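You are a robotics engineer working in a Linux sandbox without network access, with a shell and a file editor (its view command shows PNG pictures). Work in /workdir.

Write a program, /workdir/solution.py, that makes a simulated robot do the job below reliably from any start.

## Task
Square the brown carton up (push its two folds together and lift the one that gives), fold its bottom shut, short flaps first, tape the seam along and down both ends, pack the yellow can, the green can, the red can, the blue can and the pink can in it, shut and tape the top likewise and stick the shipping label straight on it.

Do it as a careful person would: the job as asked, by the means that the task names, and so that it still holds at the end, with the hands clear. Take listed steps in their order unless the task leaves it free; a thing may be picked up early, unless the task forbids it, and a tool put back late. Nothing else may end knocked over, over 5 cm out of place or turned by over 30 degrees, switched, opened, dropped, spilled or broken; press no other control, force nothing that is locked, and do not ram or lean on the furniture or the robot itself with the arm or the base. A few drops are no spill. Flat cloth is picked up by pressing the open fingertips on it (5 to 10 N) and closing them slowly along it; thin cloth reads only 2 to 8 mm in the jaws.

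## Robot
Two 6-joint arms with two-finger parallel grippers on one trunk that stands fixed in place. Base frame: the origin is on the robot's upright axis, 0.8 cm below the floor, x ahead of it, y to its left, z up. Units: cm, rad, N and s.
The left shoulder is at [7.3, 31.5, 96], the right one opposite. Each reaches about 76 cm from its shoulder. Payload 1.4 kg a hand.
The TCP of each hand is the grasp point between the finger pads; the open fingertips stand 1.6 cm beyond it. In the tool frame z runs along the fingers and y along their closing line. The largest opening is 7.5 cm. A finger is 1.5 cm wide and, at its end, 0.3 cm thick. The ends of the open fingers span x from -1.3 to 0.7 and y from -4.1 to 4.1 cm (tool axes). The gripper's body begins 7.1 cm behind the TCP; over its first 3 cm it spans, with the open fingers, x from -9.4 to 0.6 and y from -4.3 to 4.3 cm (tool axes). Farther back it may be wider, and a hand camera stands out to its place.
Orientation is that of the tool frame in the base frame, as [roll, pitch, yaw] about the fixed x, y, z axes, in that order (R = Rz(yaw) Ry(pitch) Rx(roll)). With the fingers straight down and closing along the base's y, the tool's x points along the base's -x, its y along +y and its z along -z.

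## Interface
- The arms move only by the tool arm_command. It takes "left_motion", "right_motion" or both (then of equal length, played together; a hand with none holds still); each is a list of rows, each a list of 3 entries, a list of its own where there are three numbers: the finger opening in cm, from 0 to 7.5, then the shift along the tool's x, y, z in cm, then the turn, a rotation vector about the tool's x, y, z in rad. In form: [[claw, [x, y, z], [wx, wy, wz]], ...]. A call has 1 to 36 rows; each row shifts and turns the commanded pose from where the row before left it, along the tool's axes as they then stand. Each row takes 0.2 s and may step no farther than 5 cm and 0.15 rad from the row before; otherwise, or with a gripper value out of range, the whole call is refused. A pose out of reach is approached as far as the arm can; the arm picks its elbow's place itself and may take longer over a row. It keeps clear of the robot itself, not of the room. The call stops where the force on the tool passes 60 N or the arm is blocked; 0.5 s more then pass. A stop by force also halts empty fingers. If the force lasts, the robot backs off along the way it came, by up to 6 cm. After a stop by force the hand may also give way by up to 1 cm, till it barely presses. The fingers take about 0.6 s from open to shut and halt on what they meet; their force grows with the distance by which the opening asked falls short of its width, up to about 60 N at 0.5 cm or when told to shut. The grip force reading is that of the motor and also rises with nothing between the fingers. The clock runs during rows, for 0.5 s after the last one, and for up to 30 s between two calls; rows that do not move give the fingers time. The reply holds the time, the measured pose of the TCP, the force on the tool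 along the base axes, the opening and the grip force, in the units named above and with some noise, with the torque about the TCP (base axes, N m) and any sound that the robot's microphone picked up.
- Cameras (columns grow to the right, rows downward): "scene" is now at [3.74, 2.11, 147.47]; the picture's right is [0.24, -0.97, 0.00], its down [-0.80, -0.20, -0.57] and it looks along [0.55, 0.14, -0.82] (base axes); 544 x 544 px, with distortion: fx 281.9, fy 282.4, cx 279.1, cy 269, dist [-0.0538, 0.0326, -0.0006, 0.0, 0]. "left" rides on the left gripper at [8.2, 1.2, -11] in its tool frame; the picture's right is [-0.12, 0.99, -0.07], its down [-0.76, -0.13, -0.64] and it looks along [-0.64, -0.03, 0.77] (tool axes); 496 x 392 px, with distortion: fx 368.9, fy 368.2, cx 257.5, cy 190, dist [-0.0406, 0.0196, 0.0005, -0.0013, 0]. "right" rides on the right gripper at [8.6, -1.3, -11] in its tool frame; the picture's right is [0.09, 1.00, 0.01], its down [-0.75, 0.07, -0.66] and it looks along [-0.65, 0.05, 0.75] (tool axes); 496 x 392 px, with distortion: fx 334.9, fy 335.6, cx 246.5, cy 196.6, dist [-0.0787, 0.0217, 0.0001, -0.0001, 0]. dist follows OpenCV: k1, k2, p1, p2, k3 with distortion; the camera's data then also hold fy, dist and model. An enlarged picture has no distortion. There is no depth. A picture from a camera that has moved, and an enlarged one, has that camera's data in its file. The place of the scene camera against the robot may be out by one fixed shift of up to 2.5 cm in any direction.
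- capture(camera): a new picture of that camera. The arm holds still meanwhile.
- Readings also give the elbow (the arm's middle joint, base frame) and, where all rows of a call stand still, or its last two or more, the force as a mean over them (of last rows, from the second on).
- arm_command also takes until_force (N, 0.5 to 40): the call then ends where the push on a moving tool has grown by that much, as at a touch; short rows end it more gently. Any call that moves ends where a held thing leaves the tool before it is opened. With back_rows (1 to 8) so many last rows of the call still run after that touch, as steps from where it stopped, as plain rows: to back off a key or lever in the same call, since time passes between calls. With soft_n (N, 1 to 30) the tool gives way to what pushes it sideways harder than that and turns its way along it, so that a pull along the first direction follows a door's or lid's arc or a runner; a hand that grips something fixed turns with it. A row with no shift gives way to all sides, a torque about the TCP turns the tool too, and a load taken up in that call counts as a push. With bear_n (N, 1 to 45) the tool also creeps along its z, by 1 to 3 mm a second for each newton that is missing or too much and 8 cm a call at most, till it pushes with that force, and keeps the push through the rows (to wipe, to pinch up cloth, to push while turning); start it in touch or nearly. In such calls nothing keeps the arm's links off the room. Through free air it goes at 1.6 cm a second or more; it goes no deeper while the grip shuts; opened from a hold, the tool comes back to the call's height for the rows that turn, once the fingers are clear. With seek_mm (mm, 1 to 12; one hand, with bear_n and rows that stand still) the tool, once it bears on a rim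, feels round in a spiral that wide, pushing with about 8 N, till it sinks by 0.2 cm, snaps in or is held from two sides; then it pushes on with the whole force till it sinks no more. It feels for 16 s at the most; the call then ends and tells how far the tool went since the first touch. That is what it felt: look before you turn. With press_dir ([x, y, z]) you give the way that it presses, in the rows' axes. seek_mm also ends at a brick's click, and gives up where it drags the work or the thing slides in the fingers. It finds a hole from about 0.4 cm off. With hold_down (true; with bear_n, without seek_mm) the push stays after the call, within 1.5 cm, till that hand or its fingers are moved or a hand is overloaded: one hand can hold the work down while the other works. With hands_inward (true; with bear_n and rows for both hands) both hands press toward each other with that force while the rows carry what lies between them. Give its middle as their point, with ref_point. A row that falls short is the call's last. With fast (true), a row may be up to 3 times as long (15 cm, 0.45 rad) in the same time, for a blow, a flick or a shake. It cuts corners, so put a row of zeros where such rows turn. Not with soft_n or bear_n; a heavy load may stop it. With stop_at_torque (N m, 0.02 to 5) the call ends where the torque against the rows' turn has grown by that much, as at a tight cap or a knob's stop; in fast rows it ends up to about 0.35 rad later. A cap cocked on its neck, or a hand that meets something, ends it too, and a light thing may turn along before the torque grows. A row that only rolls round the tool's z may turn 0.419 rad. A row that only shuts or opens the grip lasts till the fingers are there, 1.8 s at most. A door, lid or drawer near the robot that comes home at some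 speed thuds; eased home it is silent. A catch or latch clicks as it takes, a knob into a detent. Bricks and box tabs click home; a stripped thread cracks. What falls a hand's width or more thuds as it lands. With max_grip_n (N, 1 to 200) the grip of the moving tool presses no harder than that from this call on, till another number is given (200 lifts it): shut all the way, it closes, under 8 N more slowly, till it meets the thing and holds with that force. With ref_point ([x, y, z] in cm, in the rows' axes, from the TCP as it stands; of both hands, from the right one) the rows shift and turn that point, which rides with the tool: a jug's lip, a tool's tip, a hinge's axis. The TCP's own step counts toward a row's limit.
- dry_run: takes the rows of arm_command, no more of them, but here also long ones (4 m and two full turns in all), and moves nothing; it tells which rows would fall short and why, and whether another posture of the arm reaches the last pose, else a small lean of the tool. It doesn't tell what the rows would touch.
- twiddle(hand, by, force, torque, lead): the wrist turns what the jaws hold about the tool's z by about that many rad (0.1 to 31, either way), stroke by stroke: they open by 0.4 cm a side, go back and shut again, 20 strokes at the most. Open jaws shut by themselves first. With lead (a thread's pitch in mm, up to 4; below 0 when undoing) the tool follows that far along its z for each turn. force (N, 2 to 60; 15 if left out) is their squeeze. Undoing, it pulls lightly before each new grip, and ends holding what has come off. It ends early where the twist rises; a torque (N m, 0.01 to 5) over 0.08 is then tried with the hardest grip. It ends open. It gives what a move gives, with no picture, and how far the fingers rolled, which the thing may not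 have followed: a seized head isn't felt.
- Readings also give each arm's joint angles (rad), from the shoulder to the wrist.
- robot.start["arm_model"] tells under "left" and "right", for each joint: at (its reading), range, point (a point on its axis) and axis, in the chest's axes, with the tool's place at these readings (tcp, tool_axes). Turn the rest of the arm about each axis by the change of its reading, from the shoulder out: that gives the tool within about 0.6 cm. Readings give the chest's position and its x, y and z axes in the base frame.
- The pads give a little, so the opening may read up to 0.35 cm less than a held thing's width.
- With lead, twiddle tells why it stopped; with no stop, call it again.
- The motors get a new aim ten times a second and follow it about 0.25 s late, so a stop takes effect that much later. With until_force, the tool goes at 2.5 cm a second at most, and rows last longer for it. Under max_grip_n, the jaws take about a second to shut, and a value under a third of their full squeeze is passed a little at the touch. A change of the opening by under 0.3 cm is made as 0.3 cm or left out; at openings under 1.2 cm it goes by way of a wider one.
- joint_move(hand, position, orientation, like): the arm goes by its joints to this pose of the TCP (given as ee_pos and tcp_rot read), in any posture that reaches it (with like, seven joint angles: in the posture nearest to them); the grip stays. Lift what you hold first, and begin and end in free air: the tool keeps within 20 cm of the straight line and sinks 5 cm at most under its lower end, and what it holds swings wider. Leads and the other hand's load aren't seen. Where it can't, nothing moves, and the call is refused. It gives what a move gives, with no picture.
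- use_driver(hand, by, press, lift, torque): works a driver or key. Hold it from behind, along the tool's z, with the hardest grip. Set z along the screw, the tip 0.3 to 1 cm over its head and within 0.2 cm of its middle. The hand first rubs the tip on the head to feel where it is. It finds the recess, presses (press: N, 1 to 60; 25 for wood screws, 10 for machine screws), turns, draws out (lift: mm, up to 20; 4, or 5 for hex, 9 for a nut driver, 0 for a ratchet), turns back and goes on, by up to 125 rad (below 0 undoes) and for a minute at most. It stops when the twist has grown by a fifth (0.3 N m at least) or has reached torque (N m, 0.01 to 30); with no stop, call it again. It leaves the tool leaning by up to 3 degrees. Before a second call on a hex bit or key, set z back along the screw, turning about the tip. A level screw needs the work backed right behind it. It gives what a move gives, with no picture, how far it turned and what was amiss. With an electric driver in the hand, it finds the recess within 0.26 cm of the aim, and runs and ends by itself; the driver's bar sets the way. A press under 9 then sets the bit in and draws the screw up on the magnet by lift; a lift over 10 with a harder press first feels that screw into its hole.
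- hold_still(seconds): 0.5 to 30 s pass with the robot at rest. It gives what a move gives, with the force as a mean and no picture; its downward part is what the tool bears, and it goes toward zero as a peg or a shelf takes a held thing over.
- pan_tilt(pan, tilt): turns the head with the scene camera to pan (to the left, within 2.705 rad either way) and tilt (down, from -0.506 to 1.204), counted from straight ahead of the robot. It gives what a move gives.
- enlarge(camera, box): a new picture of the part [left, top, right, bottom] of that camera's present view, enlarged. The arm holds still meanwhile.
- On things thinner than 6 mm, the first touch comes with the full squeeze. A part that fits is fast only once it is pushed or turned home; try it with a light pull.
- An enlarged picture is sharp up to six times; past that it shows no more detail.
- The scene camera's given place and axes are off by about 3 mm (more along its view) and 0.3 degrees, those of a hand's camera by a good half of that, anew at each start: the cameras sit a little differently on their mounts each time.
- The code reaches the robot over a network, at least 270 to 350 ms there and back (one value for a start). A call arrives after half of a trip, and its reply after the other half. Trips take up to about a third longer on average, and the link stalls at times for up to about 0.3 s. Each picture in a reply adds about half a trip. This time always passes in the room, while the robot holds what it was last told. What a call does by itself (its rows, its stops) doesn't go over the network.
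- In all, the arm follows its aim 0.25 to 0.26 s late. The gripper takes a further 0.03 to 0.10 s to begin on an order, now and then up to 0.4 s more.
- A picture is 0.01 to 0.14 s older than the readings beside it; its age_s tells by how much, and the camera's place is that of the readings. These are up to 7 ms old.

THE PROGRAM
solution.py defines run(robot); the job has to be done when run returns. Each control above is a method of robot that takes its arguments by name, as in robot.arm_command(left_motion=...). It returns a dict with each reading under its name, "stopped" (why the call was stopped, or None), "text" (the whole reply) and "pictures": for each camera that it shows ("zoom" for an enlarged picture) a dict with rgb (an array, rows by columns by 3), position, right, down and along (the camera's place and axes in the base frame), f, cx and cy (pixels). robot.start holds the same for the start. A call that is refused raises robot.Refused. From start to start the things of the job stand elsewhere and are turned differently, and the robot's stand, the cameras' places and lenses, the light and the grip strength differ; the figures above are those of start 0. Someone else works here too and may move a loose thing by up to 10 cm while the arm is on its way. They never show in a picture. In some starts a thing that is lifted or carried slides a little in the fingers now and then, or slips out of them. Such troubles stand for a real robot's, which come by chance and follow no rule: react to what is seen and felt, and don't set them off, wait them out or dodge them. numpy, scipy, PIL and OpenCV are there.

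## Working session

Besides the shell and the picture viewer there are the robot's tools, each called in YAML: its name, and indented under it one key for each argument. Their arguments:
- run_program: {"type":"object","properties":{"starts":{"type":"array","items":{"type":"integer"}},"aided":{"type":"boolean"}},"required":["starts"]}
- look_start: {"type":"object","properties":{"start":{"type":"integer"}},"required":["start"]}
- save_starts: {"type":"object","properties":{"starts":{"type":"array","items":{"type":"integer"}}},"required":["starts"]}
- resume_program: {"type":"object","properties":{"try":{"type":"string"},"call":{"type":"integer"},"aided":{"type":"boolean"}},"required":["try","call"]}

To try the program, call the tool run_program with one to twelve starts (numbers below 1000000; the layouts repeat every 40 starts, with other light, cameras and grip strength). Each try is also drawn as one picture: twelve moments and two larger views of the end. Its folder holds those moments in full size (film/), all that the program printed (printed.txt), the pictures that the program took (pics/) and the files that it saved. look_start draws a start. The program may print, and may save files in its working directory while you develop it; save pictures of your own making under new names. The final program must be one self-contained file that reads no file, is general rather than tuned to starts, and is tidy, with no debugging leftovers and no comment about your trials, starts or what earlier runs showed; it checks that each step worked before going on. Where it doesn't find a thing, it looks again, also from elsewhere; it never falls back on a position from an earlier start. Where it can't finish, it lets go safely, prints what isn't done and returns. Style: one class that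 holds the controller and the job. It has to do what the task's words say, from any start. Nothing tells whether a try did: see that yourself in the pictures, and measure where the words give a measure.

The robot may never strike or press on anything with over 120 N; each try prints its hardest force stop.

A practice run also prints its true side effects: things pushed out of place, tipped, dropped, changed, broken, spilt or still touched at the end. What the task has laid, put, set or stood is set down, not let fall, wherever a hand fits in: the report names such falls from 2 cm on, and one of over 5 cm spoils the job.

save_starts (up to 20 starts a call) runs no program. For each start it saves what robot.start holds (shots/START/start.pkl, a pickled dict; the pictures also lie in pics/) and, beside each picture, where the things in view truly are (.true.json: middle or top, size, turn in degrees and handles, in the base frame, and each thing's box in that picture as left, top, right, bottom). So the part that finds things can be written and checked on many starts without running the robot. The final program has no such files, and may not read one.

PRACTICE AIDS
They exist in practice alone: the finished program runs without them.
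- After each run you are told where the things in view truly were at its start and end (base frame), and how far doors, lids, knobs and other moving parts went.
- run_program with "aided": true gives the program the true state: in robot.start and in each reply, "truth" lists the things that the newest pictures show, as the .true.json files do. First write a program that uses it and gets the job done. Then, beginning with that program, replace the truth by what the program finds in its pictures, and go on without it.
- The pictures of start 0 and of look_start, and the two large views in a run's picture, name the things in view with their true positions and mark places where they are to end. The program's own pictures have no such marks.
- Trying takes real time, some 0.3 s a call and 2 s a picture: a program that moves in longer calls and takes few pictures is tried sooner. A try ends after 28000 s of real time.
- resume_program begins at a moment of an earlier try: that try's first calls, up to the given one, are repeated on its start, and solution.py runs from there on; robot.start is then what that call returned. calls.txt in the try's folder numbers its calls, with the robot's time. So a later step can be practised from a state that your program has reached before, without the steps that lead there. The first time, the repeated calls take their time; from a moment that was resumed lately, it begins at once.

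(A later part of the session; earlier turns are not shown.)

```bash
cd /workdir; cat exp/inc1.py; for n in 04 10 13 15 18; do echo "#### e$n"; cat exp/e$n.py; done
```

```text
def side(h,c,ex,th,gap=0,f=0,al=25,w=7.5):
    n=-ex*SIDE[h]; th=rad(th); al=rad(al); u=np.cross(Z,ex)*np.sin(th)+Z*np.cos(th); z=n*np.cos(al)+u*np.sin(al)
    return c-n*(10.5+1.75+gap)-0.3*u,frame(z,x=n*np.sin(al)-u*np.cos(al)),w,f*n
def both(s,fn,args,j=False,**kw):
    if j: return s.goj(left=fn('left',*args),right=fn('right',*args),**kw)
    return s.go(left=[fn('left',*a) for a in args],right=[fn('right',*a) for a in args],**kw)
def tip(s,c0,e0,c1,e1,t0,t1,z0,f=6):
    M=(c0+c1)/2
    both(s,side,(c0+10*Z,e0,(t0+170)/2,3),j=True)
    both(s,side,[(c0,e0,t0,3)]); both(s,side,[(c0,e0,t0,0),(c0,e0,t0,0,f)],v=1); s.show('squeeze'); s.snap('sq',M)
    a,b=V(*c0[:2],z0+17),V(*c1[:2],z0+17)
    both(s,side,[(a+(b-a)*t,unit(e0+(e1-e0)*t),t0+(t1-t0)*t,0,f) for t in np.linspace(0,1,10)],v=1.5,w=0.1); s.show('turned'); s.snap('turned',M)
    both(s,side,[(c1,e1,t1,0,f),(c1,e1,t1,0,0)],v=0.8); s.snap('down',M)
    both(s,side,[(c1,e1,t1,3),(c1+4*Z,e1,170,5)],v=1.5); s.snap('free',M)
def pinch(h,c,ex,t,beta=0,back=0,w=0,lean=0,up=1.0,gam=18):
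    """t: 0 lying, 90 standing"""
    Q=rot(ex,-rad(t)); ea=Q@np.cross(ex,Z); ew=Q@(Z*np.cos(rad(lean))+ex*np.sin(rad(lean))); out=ex*SIDE[h]
    d=ea*np.cos(rad(beta))+np.cross(ew,ea)*SIDE[h]*np.sin(rad(beta))
    R=frame(-d*np.cos(rad(gam))-ew*np.sin(rad(gam)),x=-ew)
    return c+5.55*ea+10.3*out+(6.0+back)*d+up*ew,R,w
def lpinch(h,c,ex,t,th,back=0,w=0):
    """hold on the far/upper long flap; t: 0 lying, 90 standing; th: pitch of the fingers"""
    ey=np.cross(Z,ex); Q=rot(ex,-rad(t)); z=ey*np.sin(rad(th))+Z*np.cos(rad(th))
    return c-5.55*(Q@ey)+7.4*(Q@Z)-(5.5+back)*z,frame(z,x=ex*SIDE[h]),w
def poke(h,c,ex,ang,r=6.0,tilt=36,y=0,w=0,F=0*Z):
    """fingertip on the outer face of a short flap; c: middle of the rim"""
    out=ex*SIDE[h]; a=rad(ang); z=-out*np.sin(rad(tilt))-Z*np.cos(rad(tilt))
    tip=c+10.3*out+r*(Z*np.cos(a)-out*np.sin(a))+0.4*(out*np.cos(a)+Z*np.sin(a))+y*np.cross(Z,ex)
    return tip-1.6*z,frame(z,x=out),w,F
def spinch(h,c,ex,ang,z=0,w=0):
    out=ex*SIDE[h]; Q=rot(Z,rad(ang-90)*0.5); R=Q@frame(-Z+0.3*np.cross(Z,ex),y=-ex)
    return c+Q.T@out*10.6+(6+z)*Z,R,w
def rim(s):
    T=s.truth(); a=V(*T['brown carton left wall']['centre']); b=V(*T['brown carton right wall']['centre'])
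    return (a+b)/2+5.55*Z,unit((b-a)*V(1,1,0)),T['brown carton left wall']['now']
def fork(h,c,ex,ang,r=6.3,f=0,w=4,tilt=20,fwd=0.3):
    """outer finger's pad on the outer face of a short flap; c: middle of the rim"""
    out=ex*SIDE[h]; a=rad(ang); t=rad(tilt); yo=out*np.cos(t)-Z*np.sin(t); z=unit(-out*np.sin(t)-Z*np.cos(t)+fwd*np.cross(Z,ex))
    tip=c-0.3*Z+10.6*out+r*(Z*np.cos(a)-out*np.sin(a))+0.2*(out*np.cos(a)+Z*np.sin(a))
    return tip-1.6*z-w/2*yo,frame(z,y=-yo*SIDE[h]),w,-f*(out*np.cos(a)+Z*np.sin(a))
def lfork(h,c,ex,ang,r=6.3,f=0,w=4,x=0):
    """left: far long flap, right: near one"""
    out=-np.cross(Z,ex)*SIDE[h]; a=rad(ang); t=rad(np.interp(ang,[0,70],[-15,5]) if h=='left' else 45); yo=out*np.cos(t)-Z*np.sin(t); z=unit(-out*np.sin(t)-Z*np.cos(t)+(0.55 if h=='left' else -0.2)*ex)
    tip=c+7.6*out+r*(Z*np.cos(a)-out*np.sin(a))+0.2*(out*np.cos(a)+Z*np.sin(a))+x*ex
    w=0 if h=='right' else np.interp(ang,[45,90],[w,0])
    return tip-1.6*z-w/2*yo,frame(z,y=yo),w,-f*(out*np.cos(a)+Z*np.sin(a))
def jaw(h,c,ex,lam,u,z,w,gam=20,x=7.3,F=0*Z,outer=False,cam=1):
    """(u,z): place of the inner (or outer) fingertip from the far hinge"""
    ey=np.cross(Z,ex); out=ex*SIDE[h]; l=rad(lam); g=rad(gam); d=-ey*np.sin(l)+Z*np.cos(l); yo=ey*np.cos(l)+Z*np.sin(l); zz=-d*np.cos(g)-out*np.sin(g)
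    return c+x*out+(7.6-u)*ey+z*Z+(-w/2 if outer else w/2)*yo-1.6*zz,frame(zz,x=cam*out),w,F
def near(c,ex,ang,t,r=6.0,f=0,x=-6,g=0.35):
    ey=np.cross(Z,ex); a=rad(ang); t=rad(t); z=unit(ey*np.sin(t)-Z*np.cos(t)-g*ex); n=-ey*np.cos(a)+Z*np.sin(a)
    return c-7.6*ey+r*(Z*np.cos(a)+ey*np.sin(a))+0.3*n+x*ex-1.6*z,frame(z,x=ex),0,-f*n
def far(c,ex,lam,b,r,w,f=2,x=7.3,gam=20):
    b=rad(b); return jaw('left',c,ex,lam,r*np.sin(b)-0.3*np.cos(b),r*np.cos(b)+0.3*np.sin(b),w,gam,x,-f*(np.cross(Z,ex)*np.cos(b)+Z*np.sin(b)),True)
def clear(L,R):
    Q=[arm_balls(h,ik(h,t[0],t[1])[0][None],hand_balls(t[2])) for h,t in zip(HANDS,(L,R))]
    return (np.linalg.norm(Q[0][0][0][:,None]-Q[1][0][0],axis=-1)-Q[0][1][:,None]-Q[1][1]).min().round(1),[round(float(ik(h,t[0],t[1])[1]),2) for h,t in zip(HANDS,(L,R))]
def farp(c,ex,ang,r=6.0,f=0,x=-3,gam=38,lam=0):
    ey=np.cross(Z,ex); a=rad(ang); n=ey*np.cos(a)+Z*np.sin(a)
    return jaw('left',c,ex,lam,r*np.sin(a)-0.5*np.cos(a),r*np.cos(a)+0.5*np.sin(a),0,gam,-x,-f*n)
def hold(c,ex,z,w,f=0,x=-6.5,gam=18):
    return jaw('left',c,ex,0,7.6+w/2,z,w,gam,-x,-f*Z)
def swing(s,P,outs,a0,a1,f0,step=12,r=6.3,fmax=14):
    a={h:a0 for h in P}; f={h:f0 for h in P}
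    T=lambda h,a:-(outs[h]*np.cos(rad(a))+Z*np.sin(rad(a)))
    for k in range(16):
        t={h:min(a1,a[h]+step,min(a.values())+step+8) for h in P}
        s.go(**{h:P[h](t[h])[:3]+(f[h]*T(h,t[h]),) for h in P},v=0.6)
        for h in P:
            a[h]=t[h]+deg(s.slip(h)@T(h,t[h])/r); f[h]=np.clip(s.felt(h)@T(h,a[h]),1,fmax)
        s.log('swing',*[v for h in P for v in (round(a[h]),s.felt(h).round(1))])
        if min(a.values())>a1-6: return True
def flap(hinge,out,cam,ang,r=6.3,f=0,w=4,tilt=20,fwd=0.3):
    """outer finger's tip on the outer face of a flap; cam: way along the hinge that the camera points"""
    a=rad(ang); t=rad(tilt); yo=out*np.cos(t)-Z*np.sin(t); z=unit(-out*np.sin(t)-Z*np.cos(t)-fwd*cam); n=out*np.cos(a)+Z*np.sin(a)
    tip=hinge+r*(Z*np.cos(a)-out*np.sin(a))+0.2*n
    return tip-1.6*z-w/2*yo,frame(z,x=cam),w,-f*n
ROLLER=V(14.15,-5.05,0); GRIP=V(-6.2,-1.6,-0.7); RG=frame(V(0.28,0,-0.96),x=X)
def gunpose(roller,ex,lean,grip=GRIP,Rg=RG):
    """travel is along -ex; lean: how far the handle leans from upright toward the travel"""
    ey=np.cross(Z,ex); G=rot(ey,-rad(lean))@np.c_[-Z,ex,-ey]
    return roller+G@(grip-ROLLER),G@Rg
def gun_balls(grip=GRIP,Rg=RG):
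    b=np.array([(-14,-1.6,0,1.6),(-11,-1.6,0,1.6),(13,-4,0,3),(9.5,-3,0,3)]+[(2.9+3*np.cos(a),0.95+3*np.sin(a),0,3) for a in np.arange(6)*1.047])
    return np.c_[(b[:,:3]-grip)@Rg,b[:,3]]
#### e04
def run(robot):
    s=Base(robot,STATE); T=s.truth()
    b=T['brown carton']; ex=rot(Z,rad(b['yaw']))@X; ey=np.cross(Z,ex); C=V(*b['centre'][:2],b['foot_top_z'][0]); s.C,s.ex,s.ey=C,ex,ey
    a=rad(45); zr=-ex*np.cos(a)-Z*np.sin(a); zl=ex*np.cos(a)-Z*np.sin(a)
    Rr=frame(zr,x=-ey); Rl=frame(zl,x=-ey)
    dl=dr=0
    r=lambda x,z,f=0:(C+x*ex+(z+dr)*Z-1.6*zr,Rr,0,-f*ex); l=lambda x,z,f=0,d=0:(C+x*ex+(z+dl)*Z-1.6*zl,Rl,0,f*ex-d*Z)
    s.goj(left=l(-13,12),right=r(28,12)); s.show('free'); s.go(left=l(-12.5,-0.3),right=r(27.5,-0.3),v=1.5); s.show('down'); M=C+6*ex+6*Z
    dl=s.pose('left')[0][2]-l(0,0)[0][2]; dr=s.pose('right')[0][2]-r(0,0)[0][2]; s.dl,s.dr=dl,dr
    s.go(left=[l(-12.5,0.1),l(-10.6,0.1)],right=[r(27.5,0.5),r(25.7,0.5)],v=0.5); s.show('push'); s.save()
    s.snap('l',C-10.5*ex,4); s.snap('r',C+25.5*ex,4)
    for f in (4,8,12,16,20,25):
        s.go(left=l(-10.6,0,f,3),right=r(25.7,0.5,f),v=0.5); s.show('push%d'%f); s.snap('push',M)
        if s.truth()['brown carton left wall']['now']>5: break
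    s.snap('l',C-10.5*ex,4); s.snap('r',C+25.5*ex,4)
    s.save()
#### e10
def run(robot):
    s=Base(robot,STATE); C,ex,ey,dl,dr=s.C,s.ex,s.ey,s.dl,s.dr; M=C+2*ex+6*Z
    a=rad(45); zr=-ex*np.cos(a)-Z*np.sin(a); zl=ex*np.cos(a)-Z*np.sin(a)
    Rr=frame(zr,x=-ey); Rl=frame(zl,x=-ey)
    r=lambda x,z,f=0:(C+x*ex+(z+dr)*Z-1.6*zr,Rr,0,-f*ex); l=lambda x,z,f=0,d=0:(C+x*ex+(z+dl)*Z-1.6*zl,Rl,0,f*ex-d*Z)
    arc=lambda R,t,f=0:r(10.2+R*np.cos(rad(t)),R*np.sin(rad(t)),f)
    for t,f in ((4,22),(7,14),(12,8),(20,6)):
        s.go(left=l(-10.6,0,f,3),right=arc(15,t,f),v=0.5)
    s.snap('lift',M)
    s.go(right=[arc(15 if t<50 else 13,t,4) for t in range(30,71,10)],v=1.2); s.snap('70',M); s.save()
    def strad(t,w=4,f=0,out=0):
        a=rad(max(45,t/2)); z=-ex*np.cos(a)-Z*np.sin(a)
        c=C+(10.5+15.3*np.cos(rad(t)))*ex+(15.3*np.sin(rad(t))+dr)*Z
        return c+z*(w/2/np.tan(rad(t)/2)-1.6-out),frame(z,x=-ey),w,-f*Z
    s.go(right=strad(80,4,3),v=0.6); s.show('str',['right']); s.snap('straddle',M)
    s.go(right=strad(90,4,5),v=0.6); s.go(left=[l(-12,2),l(-16,20),l(-26,25)]); s.snap('left away',M); s.save()
    now=90
    for top in (125,135,145):
        s.go(right=[strad(t,4,5) for t in np.linspace(now,top,6)],v=1); s.show('a%d'%top,['right']); s.snap('held',M)
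        s.go(right=[strad(t,4,2) for t in np.linspace(top,90,6)]+[strad(90,4,0,1.0)],v=1); s.snap('free',M); now=90; s.save()
#### e13
#include exp/inc1.py
def run(robot):
    s=Base(robot,STATE); z0=s.z0; T=s.truth(); h='right'
    b=T['brown carton']; ex=rot(Z,rad(b['yaw']))@X; ey=np.cross(Z,ex); a=T['brown carton right wall']['now']; c0=V(*b['centre'][:2],z0+7.9)+15*np.cos(rad(a))*ex
    c1=V(40,0,z0+13.3); e1=-Y; M=(c0+c1)/2
    p,R,_=lpinch(h,c0,ex,0,110); p=p-1.6*Z
    s.world={'table':(V(60,0,z0-5),np.eye(3),V(40,70,5)),'leaflet':(V(70,0,z0+15),np.eye(3),V(5,22,15)),'cans':(V(45,30,z0+4),np.eye(3),V(18,10,5)),'gun':(V(42,-42,z0+4),np.eye(3),V(17,16,4)),'carton':(c0-1.2*ex,np.c_[ex,ey,Z],V(12,13.2,8))}
    s.travel(h,p-5.5*ey+3*Z,R,4); s.go(right=[(p-5.5*ey+0.5*Z,R),(p,R)],v=2); s.show('in',[h]); s.snap('in',M); s.cap(h)
    s.go(right=(p+1.6*Z,R,0),v=0.5); s.snap('shut',M)
    def at(t,th,k,lift=1.5):
        e=unit(ex+(e1-ex)*k); f=np.cross(Z,e); E0=c0+13.05*ey; E1=c1-7.6*f; E=E0+(E1-E0)*k; E[2]=z0+lift
        Q=rot(e,-rad(t)); return lpinch(h,E-13.1*(Q@f)+7.6*(Q@Z),e,t,th)
    s.go(right=[at(20,115,0.2),at(38,135,0.6)],v=2,w=0.1); s.snap('38',M)
    s.go(right=[at(60,160,1)],v=2,w=0.1); s.snap('60',M)
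    s.go(right=[at(60,160,1,0),at(75,160,1,0)],v=1,w=0.1); s.snap('75',M)
    s.go(right=[at(90,158,1,0)],v=1,w=0.1); s.snap('90',M); s.show('',[h]); s.save()
    p,R,_=at(90,158,1,0)
    s.go(right=[(p,R,5),(p,R,5),(p-6*R[:,2],R,5)],v=1); s.snap('free',M); s.save()
    s.log([(k,t.get('centre'),t.get('now')) for k,t in s.truth().items() if 'carton' in k])
#### e15
#include exp/inc1.py
def run(robot):
    s=Base(robot,STATE); z0=s.z0; c,ex,a=rim(s); M=c
    s.world['carton']=(c-5.55*Z,np.c_[ex,np.cross(Z,ex),Z],V(12.5,8,13.2))
    for h in ('right','left'): s.travel(h,*spinch(h,c,ex,a,4.5,5))
    both(s,spinch,[(c,ex,a,0,5),(c,ex,a,0,0),(c,ex,a,0,0),(c,ex,a,0,0)],v=1.5); s.snap('pinch',M)
    c=V(39,0,c[2]); ex=-Y
    for a in (90,140,90):
        both(s,spinch,[(c,ex,a,1)],v=1.5,w=0.08); s.snap('shear%d'%a,M)
    both(s,spinch,[(c,ex,90,0),(c,ex,90,0,4),(c,ex,90,0,4),(c,ex,90,0,4),(c,ex,90,4.5,4)],v=1); s.snap('free',M); s.save()
    s.world['carton']=(c-5.55*Z,np.c_[ex,np.cross(Z,ex),Z],V(11,8,13.2))
    for h in ('right','left'): s.travel(h,*poke(h,c,ex,-25))
    for top in (60,90,115,140):
        both(s,poke,[(c,ex,a) for a in np.linspace(-10,top,10)],v=1.5); s.show(); s.snap('held%d'%top,M)
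        both(s,poke,[(c,ex,a) for a in np.linspace(top,-10,6)],v=3); s.snap('free',M); s.save()
#### e18
#include exp/inc1.py
def run(robot):
    s=Base(robot,STATE); z0=s.z0; c,ex,a=rim(s); M=c; s.c,s.ex=c,ex
    both(s,fork,[(c,ex,-12,9),(c,ex,-12)]); now=-5
    for top in (10,20,40,60,75):
        both(s,fork,[(c,ex,a,6.3,np.clip(a/5,0,3)) for a in np.linspace(now,top,4)],v=1); s.show(); s.snap('held%d'%top,M); now=top
    for top in (90,110):
        both(s,fork,[(c,ex,a,6.3,3,max(0,4-(a-75)/3)) for a in np.linspace(now,top,5)],v=1); s.show(); s.snap('held%d'%top,M); now=top; s.save()
    both(s,fork,[(c,ex,a,6.3,0,0) for a in np.linspace(top,0,6)]+[(c,ex,0,10,0,0)],v=3); s.snap('free',M); s.save()
    s.call('hold_still',seconds=10); s.snap('10s',M)
```

```bash
cd /workdir; for n in 24 27 30 38 39; do echo "#### e$n"; cat exp/e$n.py; done
```

```text
#### e24
#include exp/inc1.py
def run(robot):
    s=Base(robot,STATE); z0=s.z0; c,ex,a=rim(s); M=c; s.c,s.ex=c,ex
    D=lambda a,r=3.6,f=0:(c,ex,a,r,f,0,np.interp(a,[90,140],[8,2]))
    both(s,fork,[D(30,10),D(55,4.5)])
    for top in (150,160):
        both(s,fork,[D(a,3.6,np.interp(a,[60,120],[0,4])) for a in np.linspace(55,top,10)],v=1); s.show(); s.snap('held%d'%top,M)
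        both(s,fork,[D(a) for a in np.linspace(top,55,6)],v=1.5); s.snap('free',M)
    both(s,fork,[D(30,10),(c,ex,0,10,0,0)]); s.snap('',M); s.save(); c,ex,a=rim(s); s.c,s.ex=c,ex
    s.world['carton']=(c-5.55*Z,np.c_[ex,np.cross(Z,ex),Z],V(11,8,13.2))
    s.travel('right',*lfork('right',c,ex,-20)[:3]); s.travel('left',*lfork('left',c,ex,-8,10.5)[:3])
    both(s,lfork,[(c,ex,-12)]); now=-5
    for top in (20,40,60,75,90):
        both(s,lfork,[(c,ex,a,6.3,np.interp(a,[0,10,30,60],[0,6,6,4])) for a in np.linspace(now,top,5)],v=1); s.show(); s.snap('held%d'%top,M); now=top
        if top==40 and s.truth()['brown carton back bottom flap']['now']<15: return
    s.save()
    both(s,lfork,[(c,ex,a) for a in np.linspace(top,25,6)]+[(c,ex,25,10)],v=2); s.snap('free',M); s.save()
#### e27
#include exp/inc1.py
def run(robot):
    s=Base(robot,STATE); z0=s.z0; c,ex,a=rim(s); M=c; ey=np.cross(Z,ex)
    s.world['carton']=(c-5.55*Z,np.c_[ex,ey,Z],V(11,8,13.2))
    s.travel('right',V(28,-28,103),frame(V(0.5,0,-0.87),x=-X),0)
    def P(c,ex,z,w):
        ey=np.cross(Z,ex); return c-7.6*ey+(6+z)*Z-2*ex,frame(-Z+0.4*ex,x=-ex),w
    s.travel('left',*P(c,ex,4.5,5)); s.go(left=[P(c,ex,0,5)]+[P(c,ex,0,0)]*4,v=1.5)
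    c1=V(39,-2,c[2]); e1=rot(Z,rad(-22))@X
    s.go(left=[P(c+(c1-c)*t,unit(ex+(e1-ex)*t),0,0) for t in np.linspace(0,1,6)]+[P(c1,e1,0,5)]*4+[P(c1,e1,4.5,5)],v=1.5,w=0.1)
    s.snap('turned',M); c,ex,a=rim(s); ey=np.cross(Z,ex); s.world['carton']=(c-5.55*Z,np.c_[ex,ey,Z],V(11,8,13.2)); s.save()
    N=lambda a,f=0,r=6.3:flap(c-7.6*ey,-ey,-ex,a,r,f,0,46,0.15)
    Fa=lambda a,f=0,r=6.3:flap(c+7.6*ey,ey,-ex,a,r,f,np.interp(a,[50,85],[4,0]),np.interp(a,[0,70],[15,28]),0.3)
    s.travel('right',*N(-20)[:3]); s.travel('left',*Fa(-12,0,9)[:3]); s.go(left=[Fa(-12),Fa(0)],right=N(0),v=1.5)
    swing(s,{'left':Fa,'right':N},{'left':ey,'right':-ey},0,40,4); s.show(); s.snap('40',M)
    swing(s,{'left':Fa,'right':N},{'left':ey,'right':-ey},40,92,5); s.show(); s.snap('90',M); s.save()
    s.go(left=[Fa(a) for a in (75,60,45,30)]+[Fa(25,0,10)],right=[N(a) for a in (75,60,45,30)]+[N(0,0,10)],v=1.5); s.snap('free',M); s.save()
#### e30
#include exp/inc1.py
def run(robot):
    s=Base(robot,STATE); z0=s.z0; c,ex,a=rim(s); M=c; ey=np.cross(Z,ex)
    P=lambda h,a,r=6.3,f=0,w=None:flap(c-7.6*ey*SIDE[h],-ey*SIDE[h],-ex,a,r,f,np.interp(a,[60,80],[3.5,0]) if w is None else w,np.interp(a,[0,45],[18,26]) if h=='left' else 28,0.25 if h=='left' else 0.2)
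    away=lambda h,t,d:(t[0]-ey*SIDE[h]*d,)+t[1:]
    s.go(left=(s.aim['left'][0]+3*Z-5*ex,None))
    for h in HANDS: s.travel(h,*away(h,P(h,0,9),1.5)[:3])
    h,o='right','left'; F=lambda a:np.interp(a,[0,15,80,95],[0,5,5,8])
    s.go(**{h:[away(h,P(h,0),1.2),P(h,0)],o:[away(o,P(o,0,3.5),0.8),P(o,0,3.5)]},v=1.5)
    for A in ((15,30,45),(60,70,80,90,95)):
        s.go(**{h:[away(h,P(h,a,6.3,F(a)),-0.7*np.cos(rad(a))) for a in A],o:[P(o,0,3.5,F(a)*max(0,np.cos(rad(a)))) for a in A]},v=0.8); s.show(); s.snap(h+str(A[-1]),M)
    s.go(right=[P(h,a,6.3,0,0) for a in (75,60,45,30)]+[P(h,20,3.2,0,0)],left=[away(o,P(o,0,3.5),1),away(o,P(o,0),1.2)],v=2); s.snap('free',M)
    s.go(right=[P(h,a,3.2,f,0) for a,f in ((45,2),(60,6),(75,9),(92,14))],left=P(o,0),v=0.8); s.show(); s.snap('anchor',M)
    A0=P(h,92,3.2,14,0); h,o=o,h
    for A in ((15,30,45),(60,70,80,90,95)):
        s.go(**{h:[away(h,P(h,a,6.3,F(a)),-1.0*np.cos(rad(a))) for a in A],o:[A0[:3]+(A0[3]+ey*F(a)*max(0,np.cos(rad(a))),) for a in A]},v=0.8); s.show(); s.snap(h+str(A[-1]),M)
    s.go(left=[P(h,a,6.3,0,0) for a in (75,60,45,30)]+[P(h,20,9,0,0)],right=[P(o,a,3.2,0,0) for a in (75,60,45,30)]+[P(o,0,9,0,0)],v=2); s.snap('free',M); s.save()
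    c,ex,a=rim(s); s.c,s.ex=c,ex; ey=np.cross(Z,ex)
    s.travel('right',V(25,-28,100),frame(V(0.5,0,-0.87),x=-X),5)
    H=lambda z,w,f=0:flap(c-7.5*ex+w/2*ey+z*Z,ey,-ex,90,0,f,w,0,0.27)
    s.go(left=[H(8,7.5),H(8,7.5),H(8,7.5),H(3.6,7.5),H(2,6.3,4),H(1,5.7,8),H(0,5.5,18)],v=1); s.show(); s.snap('hold',M); s.cap(); s.save()
#### e38
#include exp/inc1.py
def run(robot):
    s=Base(robot,STATE); z0=s.z0; c,ex,a=rim(s); s.c,s.ex=c,ex; M=c; ey=np.cross(Z,ex); R=('right',)
    G=rot(Z,rad(-100)); g=V(33.6,-42,76.3); grip=GRIP; Rg=RG
    s.travel('right',g+G@grip+10*Z,G@Rg,5); s.go(right=(g+G@grip,G@Rg),v=2); s.go(right=(None,None,0),hold=3)
    s.load['right']=(4.5,Rg.T@(V(2,-0.5,0)-grip)); s.point['right']=Rg.T@(ROLLER-grip); s.carried={'right':gun_balls()}; del s.world['gun']
    s.go(right=(g+G@grip+15*Z,None),v=1.5)
    H=lambda z,w,f=0:flap(c-6.5*ex+w/2*ey+z*Z,ey,-ex,90,0,f,w,0,0.3)
    s.go(left=[H(8,7.5),H(8,7.5),H(8,7.5),H(3.6,7.5),H(2,6.3,4),H(1,5.7,8),H(0,5.5,24)],v=1)
    s.world['carton']=(c-9.3*Z,np.c_[ex,ey,Z],V(11,8,9.5))
    G=lambda x,z,l,fx=0,fz=0:gunpose(c+x*ex+z*Z+0.6*ey,ex,l)+(0,fx*ex+fz*Z)
    def pull(W,**kw):
        L=s.aim['left']; return s.go(right=[G(*w) for w in W],left=[L[:3]+(V(0,0,L[3][2])-ex*(w[3] if len(w)>3 else 0),) for w in W],**kw)
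    s.travel('right',*G(14.5,2,12)[:2]); s.go(right=[G(14,-6.5,8),G(12.2,-6.5,8)],v=1.5); s.save()
    pull([(11.5,-6.5,8,-5)],v=0.5,hold=2); s.show('press')
    pull([(11.5,-5,8,-5,1),(11.5,-0.5,14,-5,1)],v=0.4); s.show('up'); s.snap('up',M+6*ex,12)
    pull([(11.5,0.7,14,-4,1),(11.2,1.5,14,-2.5,0),(10.5,1.6,14,-1.5,-2),(9.8,1.4,12,-1,-5)],v=0.3); s.show('over'); s.snap('edge',M+6*ex,12)
    pull([(6,1.4,5,-1,-6)],v=0.5)
    L=s.aim['left']; H2=lambda z,f=0:flap(c-2*ex+6.3*ey+z*Z,ey,-ex,90,0,f,0,28,0.2)
    s.go(left=[L[:3],(L[0]+3*Z-ex,None),(H2(3)[0]-4*ex+ey,H2(3)[1]),H2(3),H2(0),H2(0,20)],v=1.5); s.show('hold2'); s.snap('hold2',M,16); s.save()
    pull([(0,1.4,20,-1,-6),(-10,1.4,42,-1,-6)],v=0.6); s.show('top'); s.snap('end',M,16); s.save()
    pull([(-11.3,1.3,45,-1,-3),(-12.2,0.5,47,-0.5,-1.5),(-12.2,-0.7,47,0.5,-1.5),(-11.8,-1.2,47,4,-1.5),(-11.8,-6.5,47,4,-1.5)],v=0.4); s.show('down'); s.snap('down',M-5*ex,16); s.cap('left'); s.save()
    for w in ((-12.8,-7,40),(-13.3,-8,30),(-13.5,-9,20),(-13.5,-10,10)):
        r=pull([w],v=0.7); s.show('cut',R)
        if 'snap' in r['text']: break
    pull([(-16,-7.5,30),(-16,4,30)],v=1); s.travel('right',g+rot(Z,rad(-100))@grip+15*Z,rot(Z,rad(-100))@Rg); s.go(left=[H2(0),H2(6)]); s.snap('off',M-5*ex,16); s.cap('left'); s.save()
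#### e39
#include exp/inc1.py
def run(robot):
    s=Base(robot,STATE); z0=s.z0; c,ex=s.c,s.ex; M=c; ey=np.cross(Z,ex); R=('right',)
    g=V(33.6,-42,76.3); grip=GRIP; Rg=RG
    H=lambda z,w,f=0:flap(c-6.5*ex+w/2*ey+z*Z,ey,-ex,90,0,f,w,0,0.3)
    s.go(left=[H(0,3,24)],hold=3)
    G=lambda x,z,l,fx=0,fz=0:gunpose(c+x*ex+z*Z+0.6*ey,ex,l)+(0,fx*ex+fz*Z)
    def pull(W,**kw):
        L=s.aim['left']; r=s.go(right=[G(*w) for w in W],left=[L[:3]+(V(0,0,L[3][2])-ex*(w[3] if len(w)>3 else 0),) for w in W],**kw)
        p,Q=s.pose('right'); d=p+Q@s.point['right']-c; f=s.felt('right')
        s.log('aim',np.round(W[-1],1),'at',V(d@ex,d@ey,d[2]),'felt',V(f@ex,f@ey,f[2]).round(1))
        return d@ex,d[2],r['text']
    xw,z,_=pull([(11.5,-6,8,-5)],v=0.5,hold=2)
    xw,z,_=pull([(xw,-5,8,-5,1),(xw,-1,14,-4.5,1)],v=0.4); s.snap('up',M+8*ex,10)
    for zc in np.arange(-0.5,4,0.4):
        x,z,_=pull([(xw,zc,14,-4.5,1)],v=0.2)
        if x<xw-1: break
    s.snap('edge',M+8*ex,10)
    x,zt,_=pull([(x,z,14,-1,-5)],v=0.5); x,zt,_=pull([(xw-5,zt,5,-1,-6)],v=0.5); s.snap('on',M+8*ex,10); s.save()
    L=s.aim['left']; H2=lambda z,f=0:flap(c-2*ex+6.3*ey+z*Z,ey,-ex,90,0,f,0,28,0.2)
    s.go(left=[L[:3],(L[0]+3*Z-ex,None),(H2(3)[0]-4*ex+ey,H2(3)[1]),H2(3),H2(0),H2(0,20)],v=1.5); s.show('hold2'); s.snap('hold2',M,16); s.xw,s.zt=xw,zt; s.save()
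    x,zt,_=pull([(0,zt,20,-1,-6)],v=0.6); x,zt,_=pull([(-8,zt,42,-1,-6)],v=0.6); s.snap('end',M,16); s.zt=zt; s.save()
    for xc in np.arange(-9,-16,-0.5):
        x,z,_=pull([(xc,zt,45,-1,-6)],v=0.25)
        if z<zt-0.8: break
    s.snap('edge2',M-5*ex,14)
    x,z,_=pull([(x,zt-2,47,0,-1.5),(x,zt-2.3,47,4,-1.5)],v=0.4)
    x,z,_=pull([(x,zt-7.7,47,4.5,-1.5)],v=0.4); s.snap('down',M-5*ex,16); s.cap('left'); s.save()
    for w in ((x-1,z-.5,40),(x-1.5,z-1.5,30),(x-1.7,z-2.5,20),(x-1.7,z-3.5,10)):
        if 'snap' in pull([w],v=0.7)[2]: break
    pull([(-16,-7.5,30),(-16,4,30)],v=1); s.travel('right',g+rot(Z,rad(-100))@grip+15*Z,rot(Z,rad(-100))@Rg); s.go(left=[H2(0),H2(6)]); s.snap('off',M-5*ex,16); s.cap('left'); s.save()
```

View /workdir/start0/pics/000_scene.png

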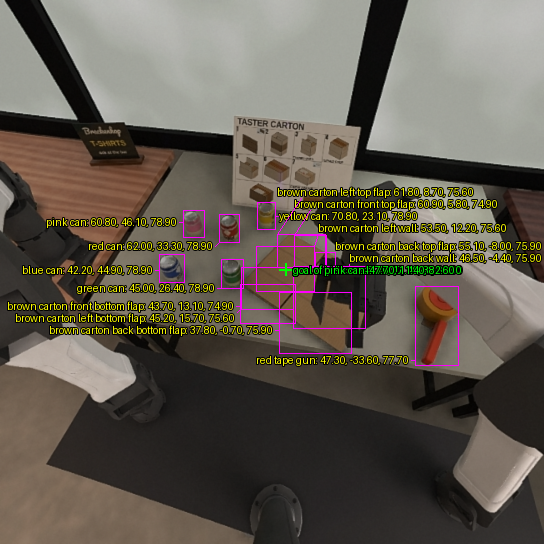

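```bash
cd /workdir; cat runs/*/log.txt | grep -E "TEXT|STOP" | sed -E 's/^\[[0-9]+\] //; s/-?[0-9]+(\.[0-9]+)?/N/g' | cut -c1-260 | sort | uniq -c | sort -rn | head -20; grep -n "joint_move" -B3 -A3 lib0.py | cut -c1-220 | head -40
```

```text
     62 TEXT stops so far: N, the hardest at N N
     11 TEXT right hand out of reach, approached as far as the arm can: row N (row N: the arm would meet the robot's body; short by N cm and N rad)
     10 TEXT heard: rip
      6 TEXT heard: rip, rip
      4 TEXT left hand out of reach, approached as far as the arm can: row N (row N: the arm would meet the other arm; short by N cm and N rad)
      3 TEXT taken
      3 TEXT heard: snap
      3 TEXT heard: rip, rip, rip
      2 TEXT right hand out of reach, approached as far as the arm can: row N (row N: the arm can't take that pose from this posture; short by N cm and N rad)
      2 TEXT left hand out of reach, approached as far as the arm can: row N (row N: the arm would meet the robot's body; short by N cm and N rad)
      2 TEXT heard: rip, rip, rip, rip
      1 TEXT right hand out of reach, approached as far as the arm can: row N (row N: the arm would meet the other arm; short by N cm and N rad)
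      1 TEXT heard: snap, rip, rip
      1 STOP stopped in row N (right hand): the force on the tool passed its limit at N N (the readings are from after the stop); the commanded pose is now the measured one
      1 STOP stopped in row N (right hand): the force on the tool changed by as much as was asked; the commanded pose now lies on the row's line, as far along as the tool got
      1 STOP stopped in row N (left hand): the held thing left the tool; the commanded pose is now the measured one
203-            n+=2
204-        return s.play({h:[(p,R,T[h][2],0*Z) for p,R in P[1:]] for h,P in paths.items()},**kw)
205-    def jm(s,h,p,R):
206:        r=s.call('joint_move',hand=h,position=[float(a) for a in p],orientation=Rotation.from_matrix(R).as_euler('xyz').tolist())
207-        s.sync(h,None if r['stopped'] else (np.asarray(p,float),R))
208-        return r
209-    def view_pose(s,h,target,d,dist,off=0.25):
```

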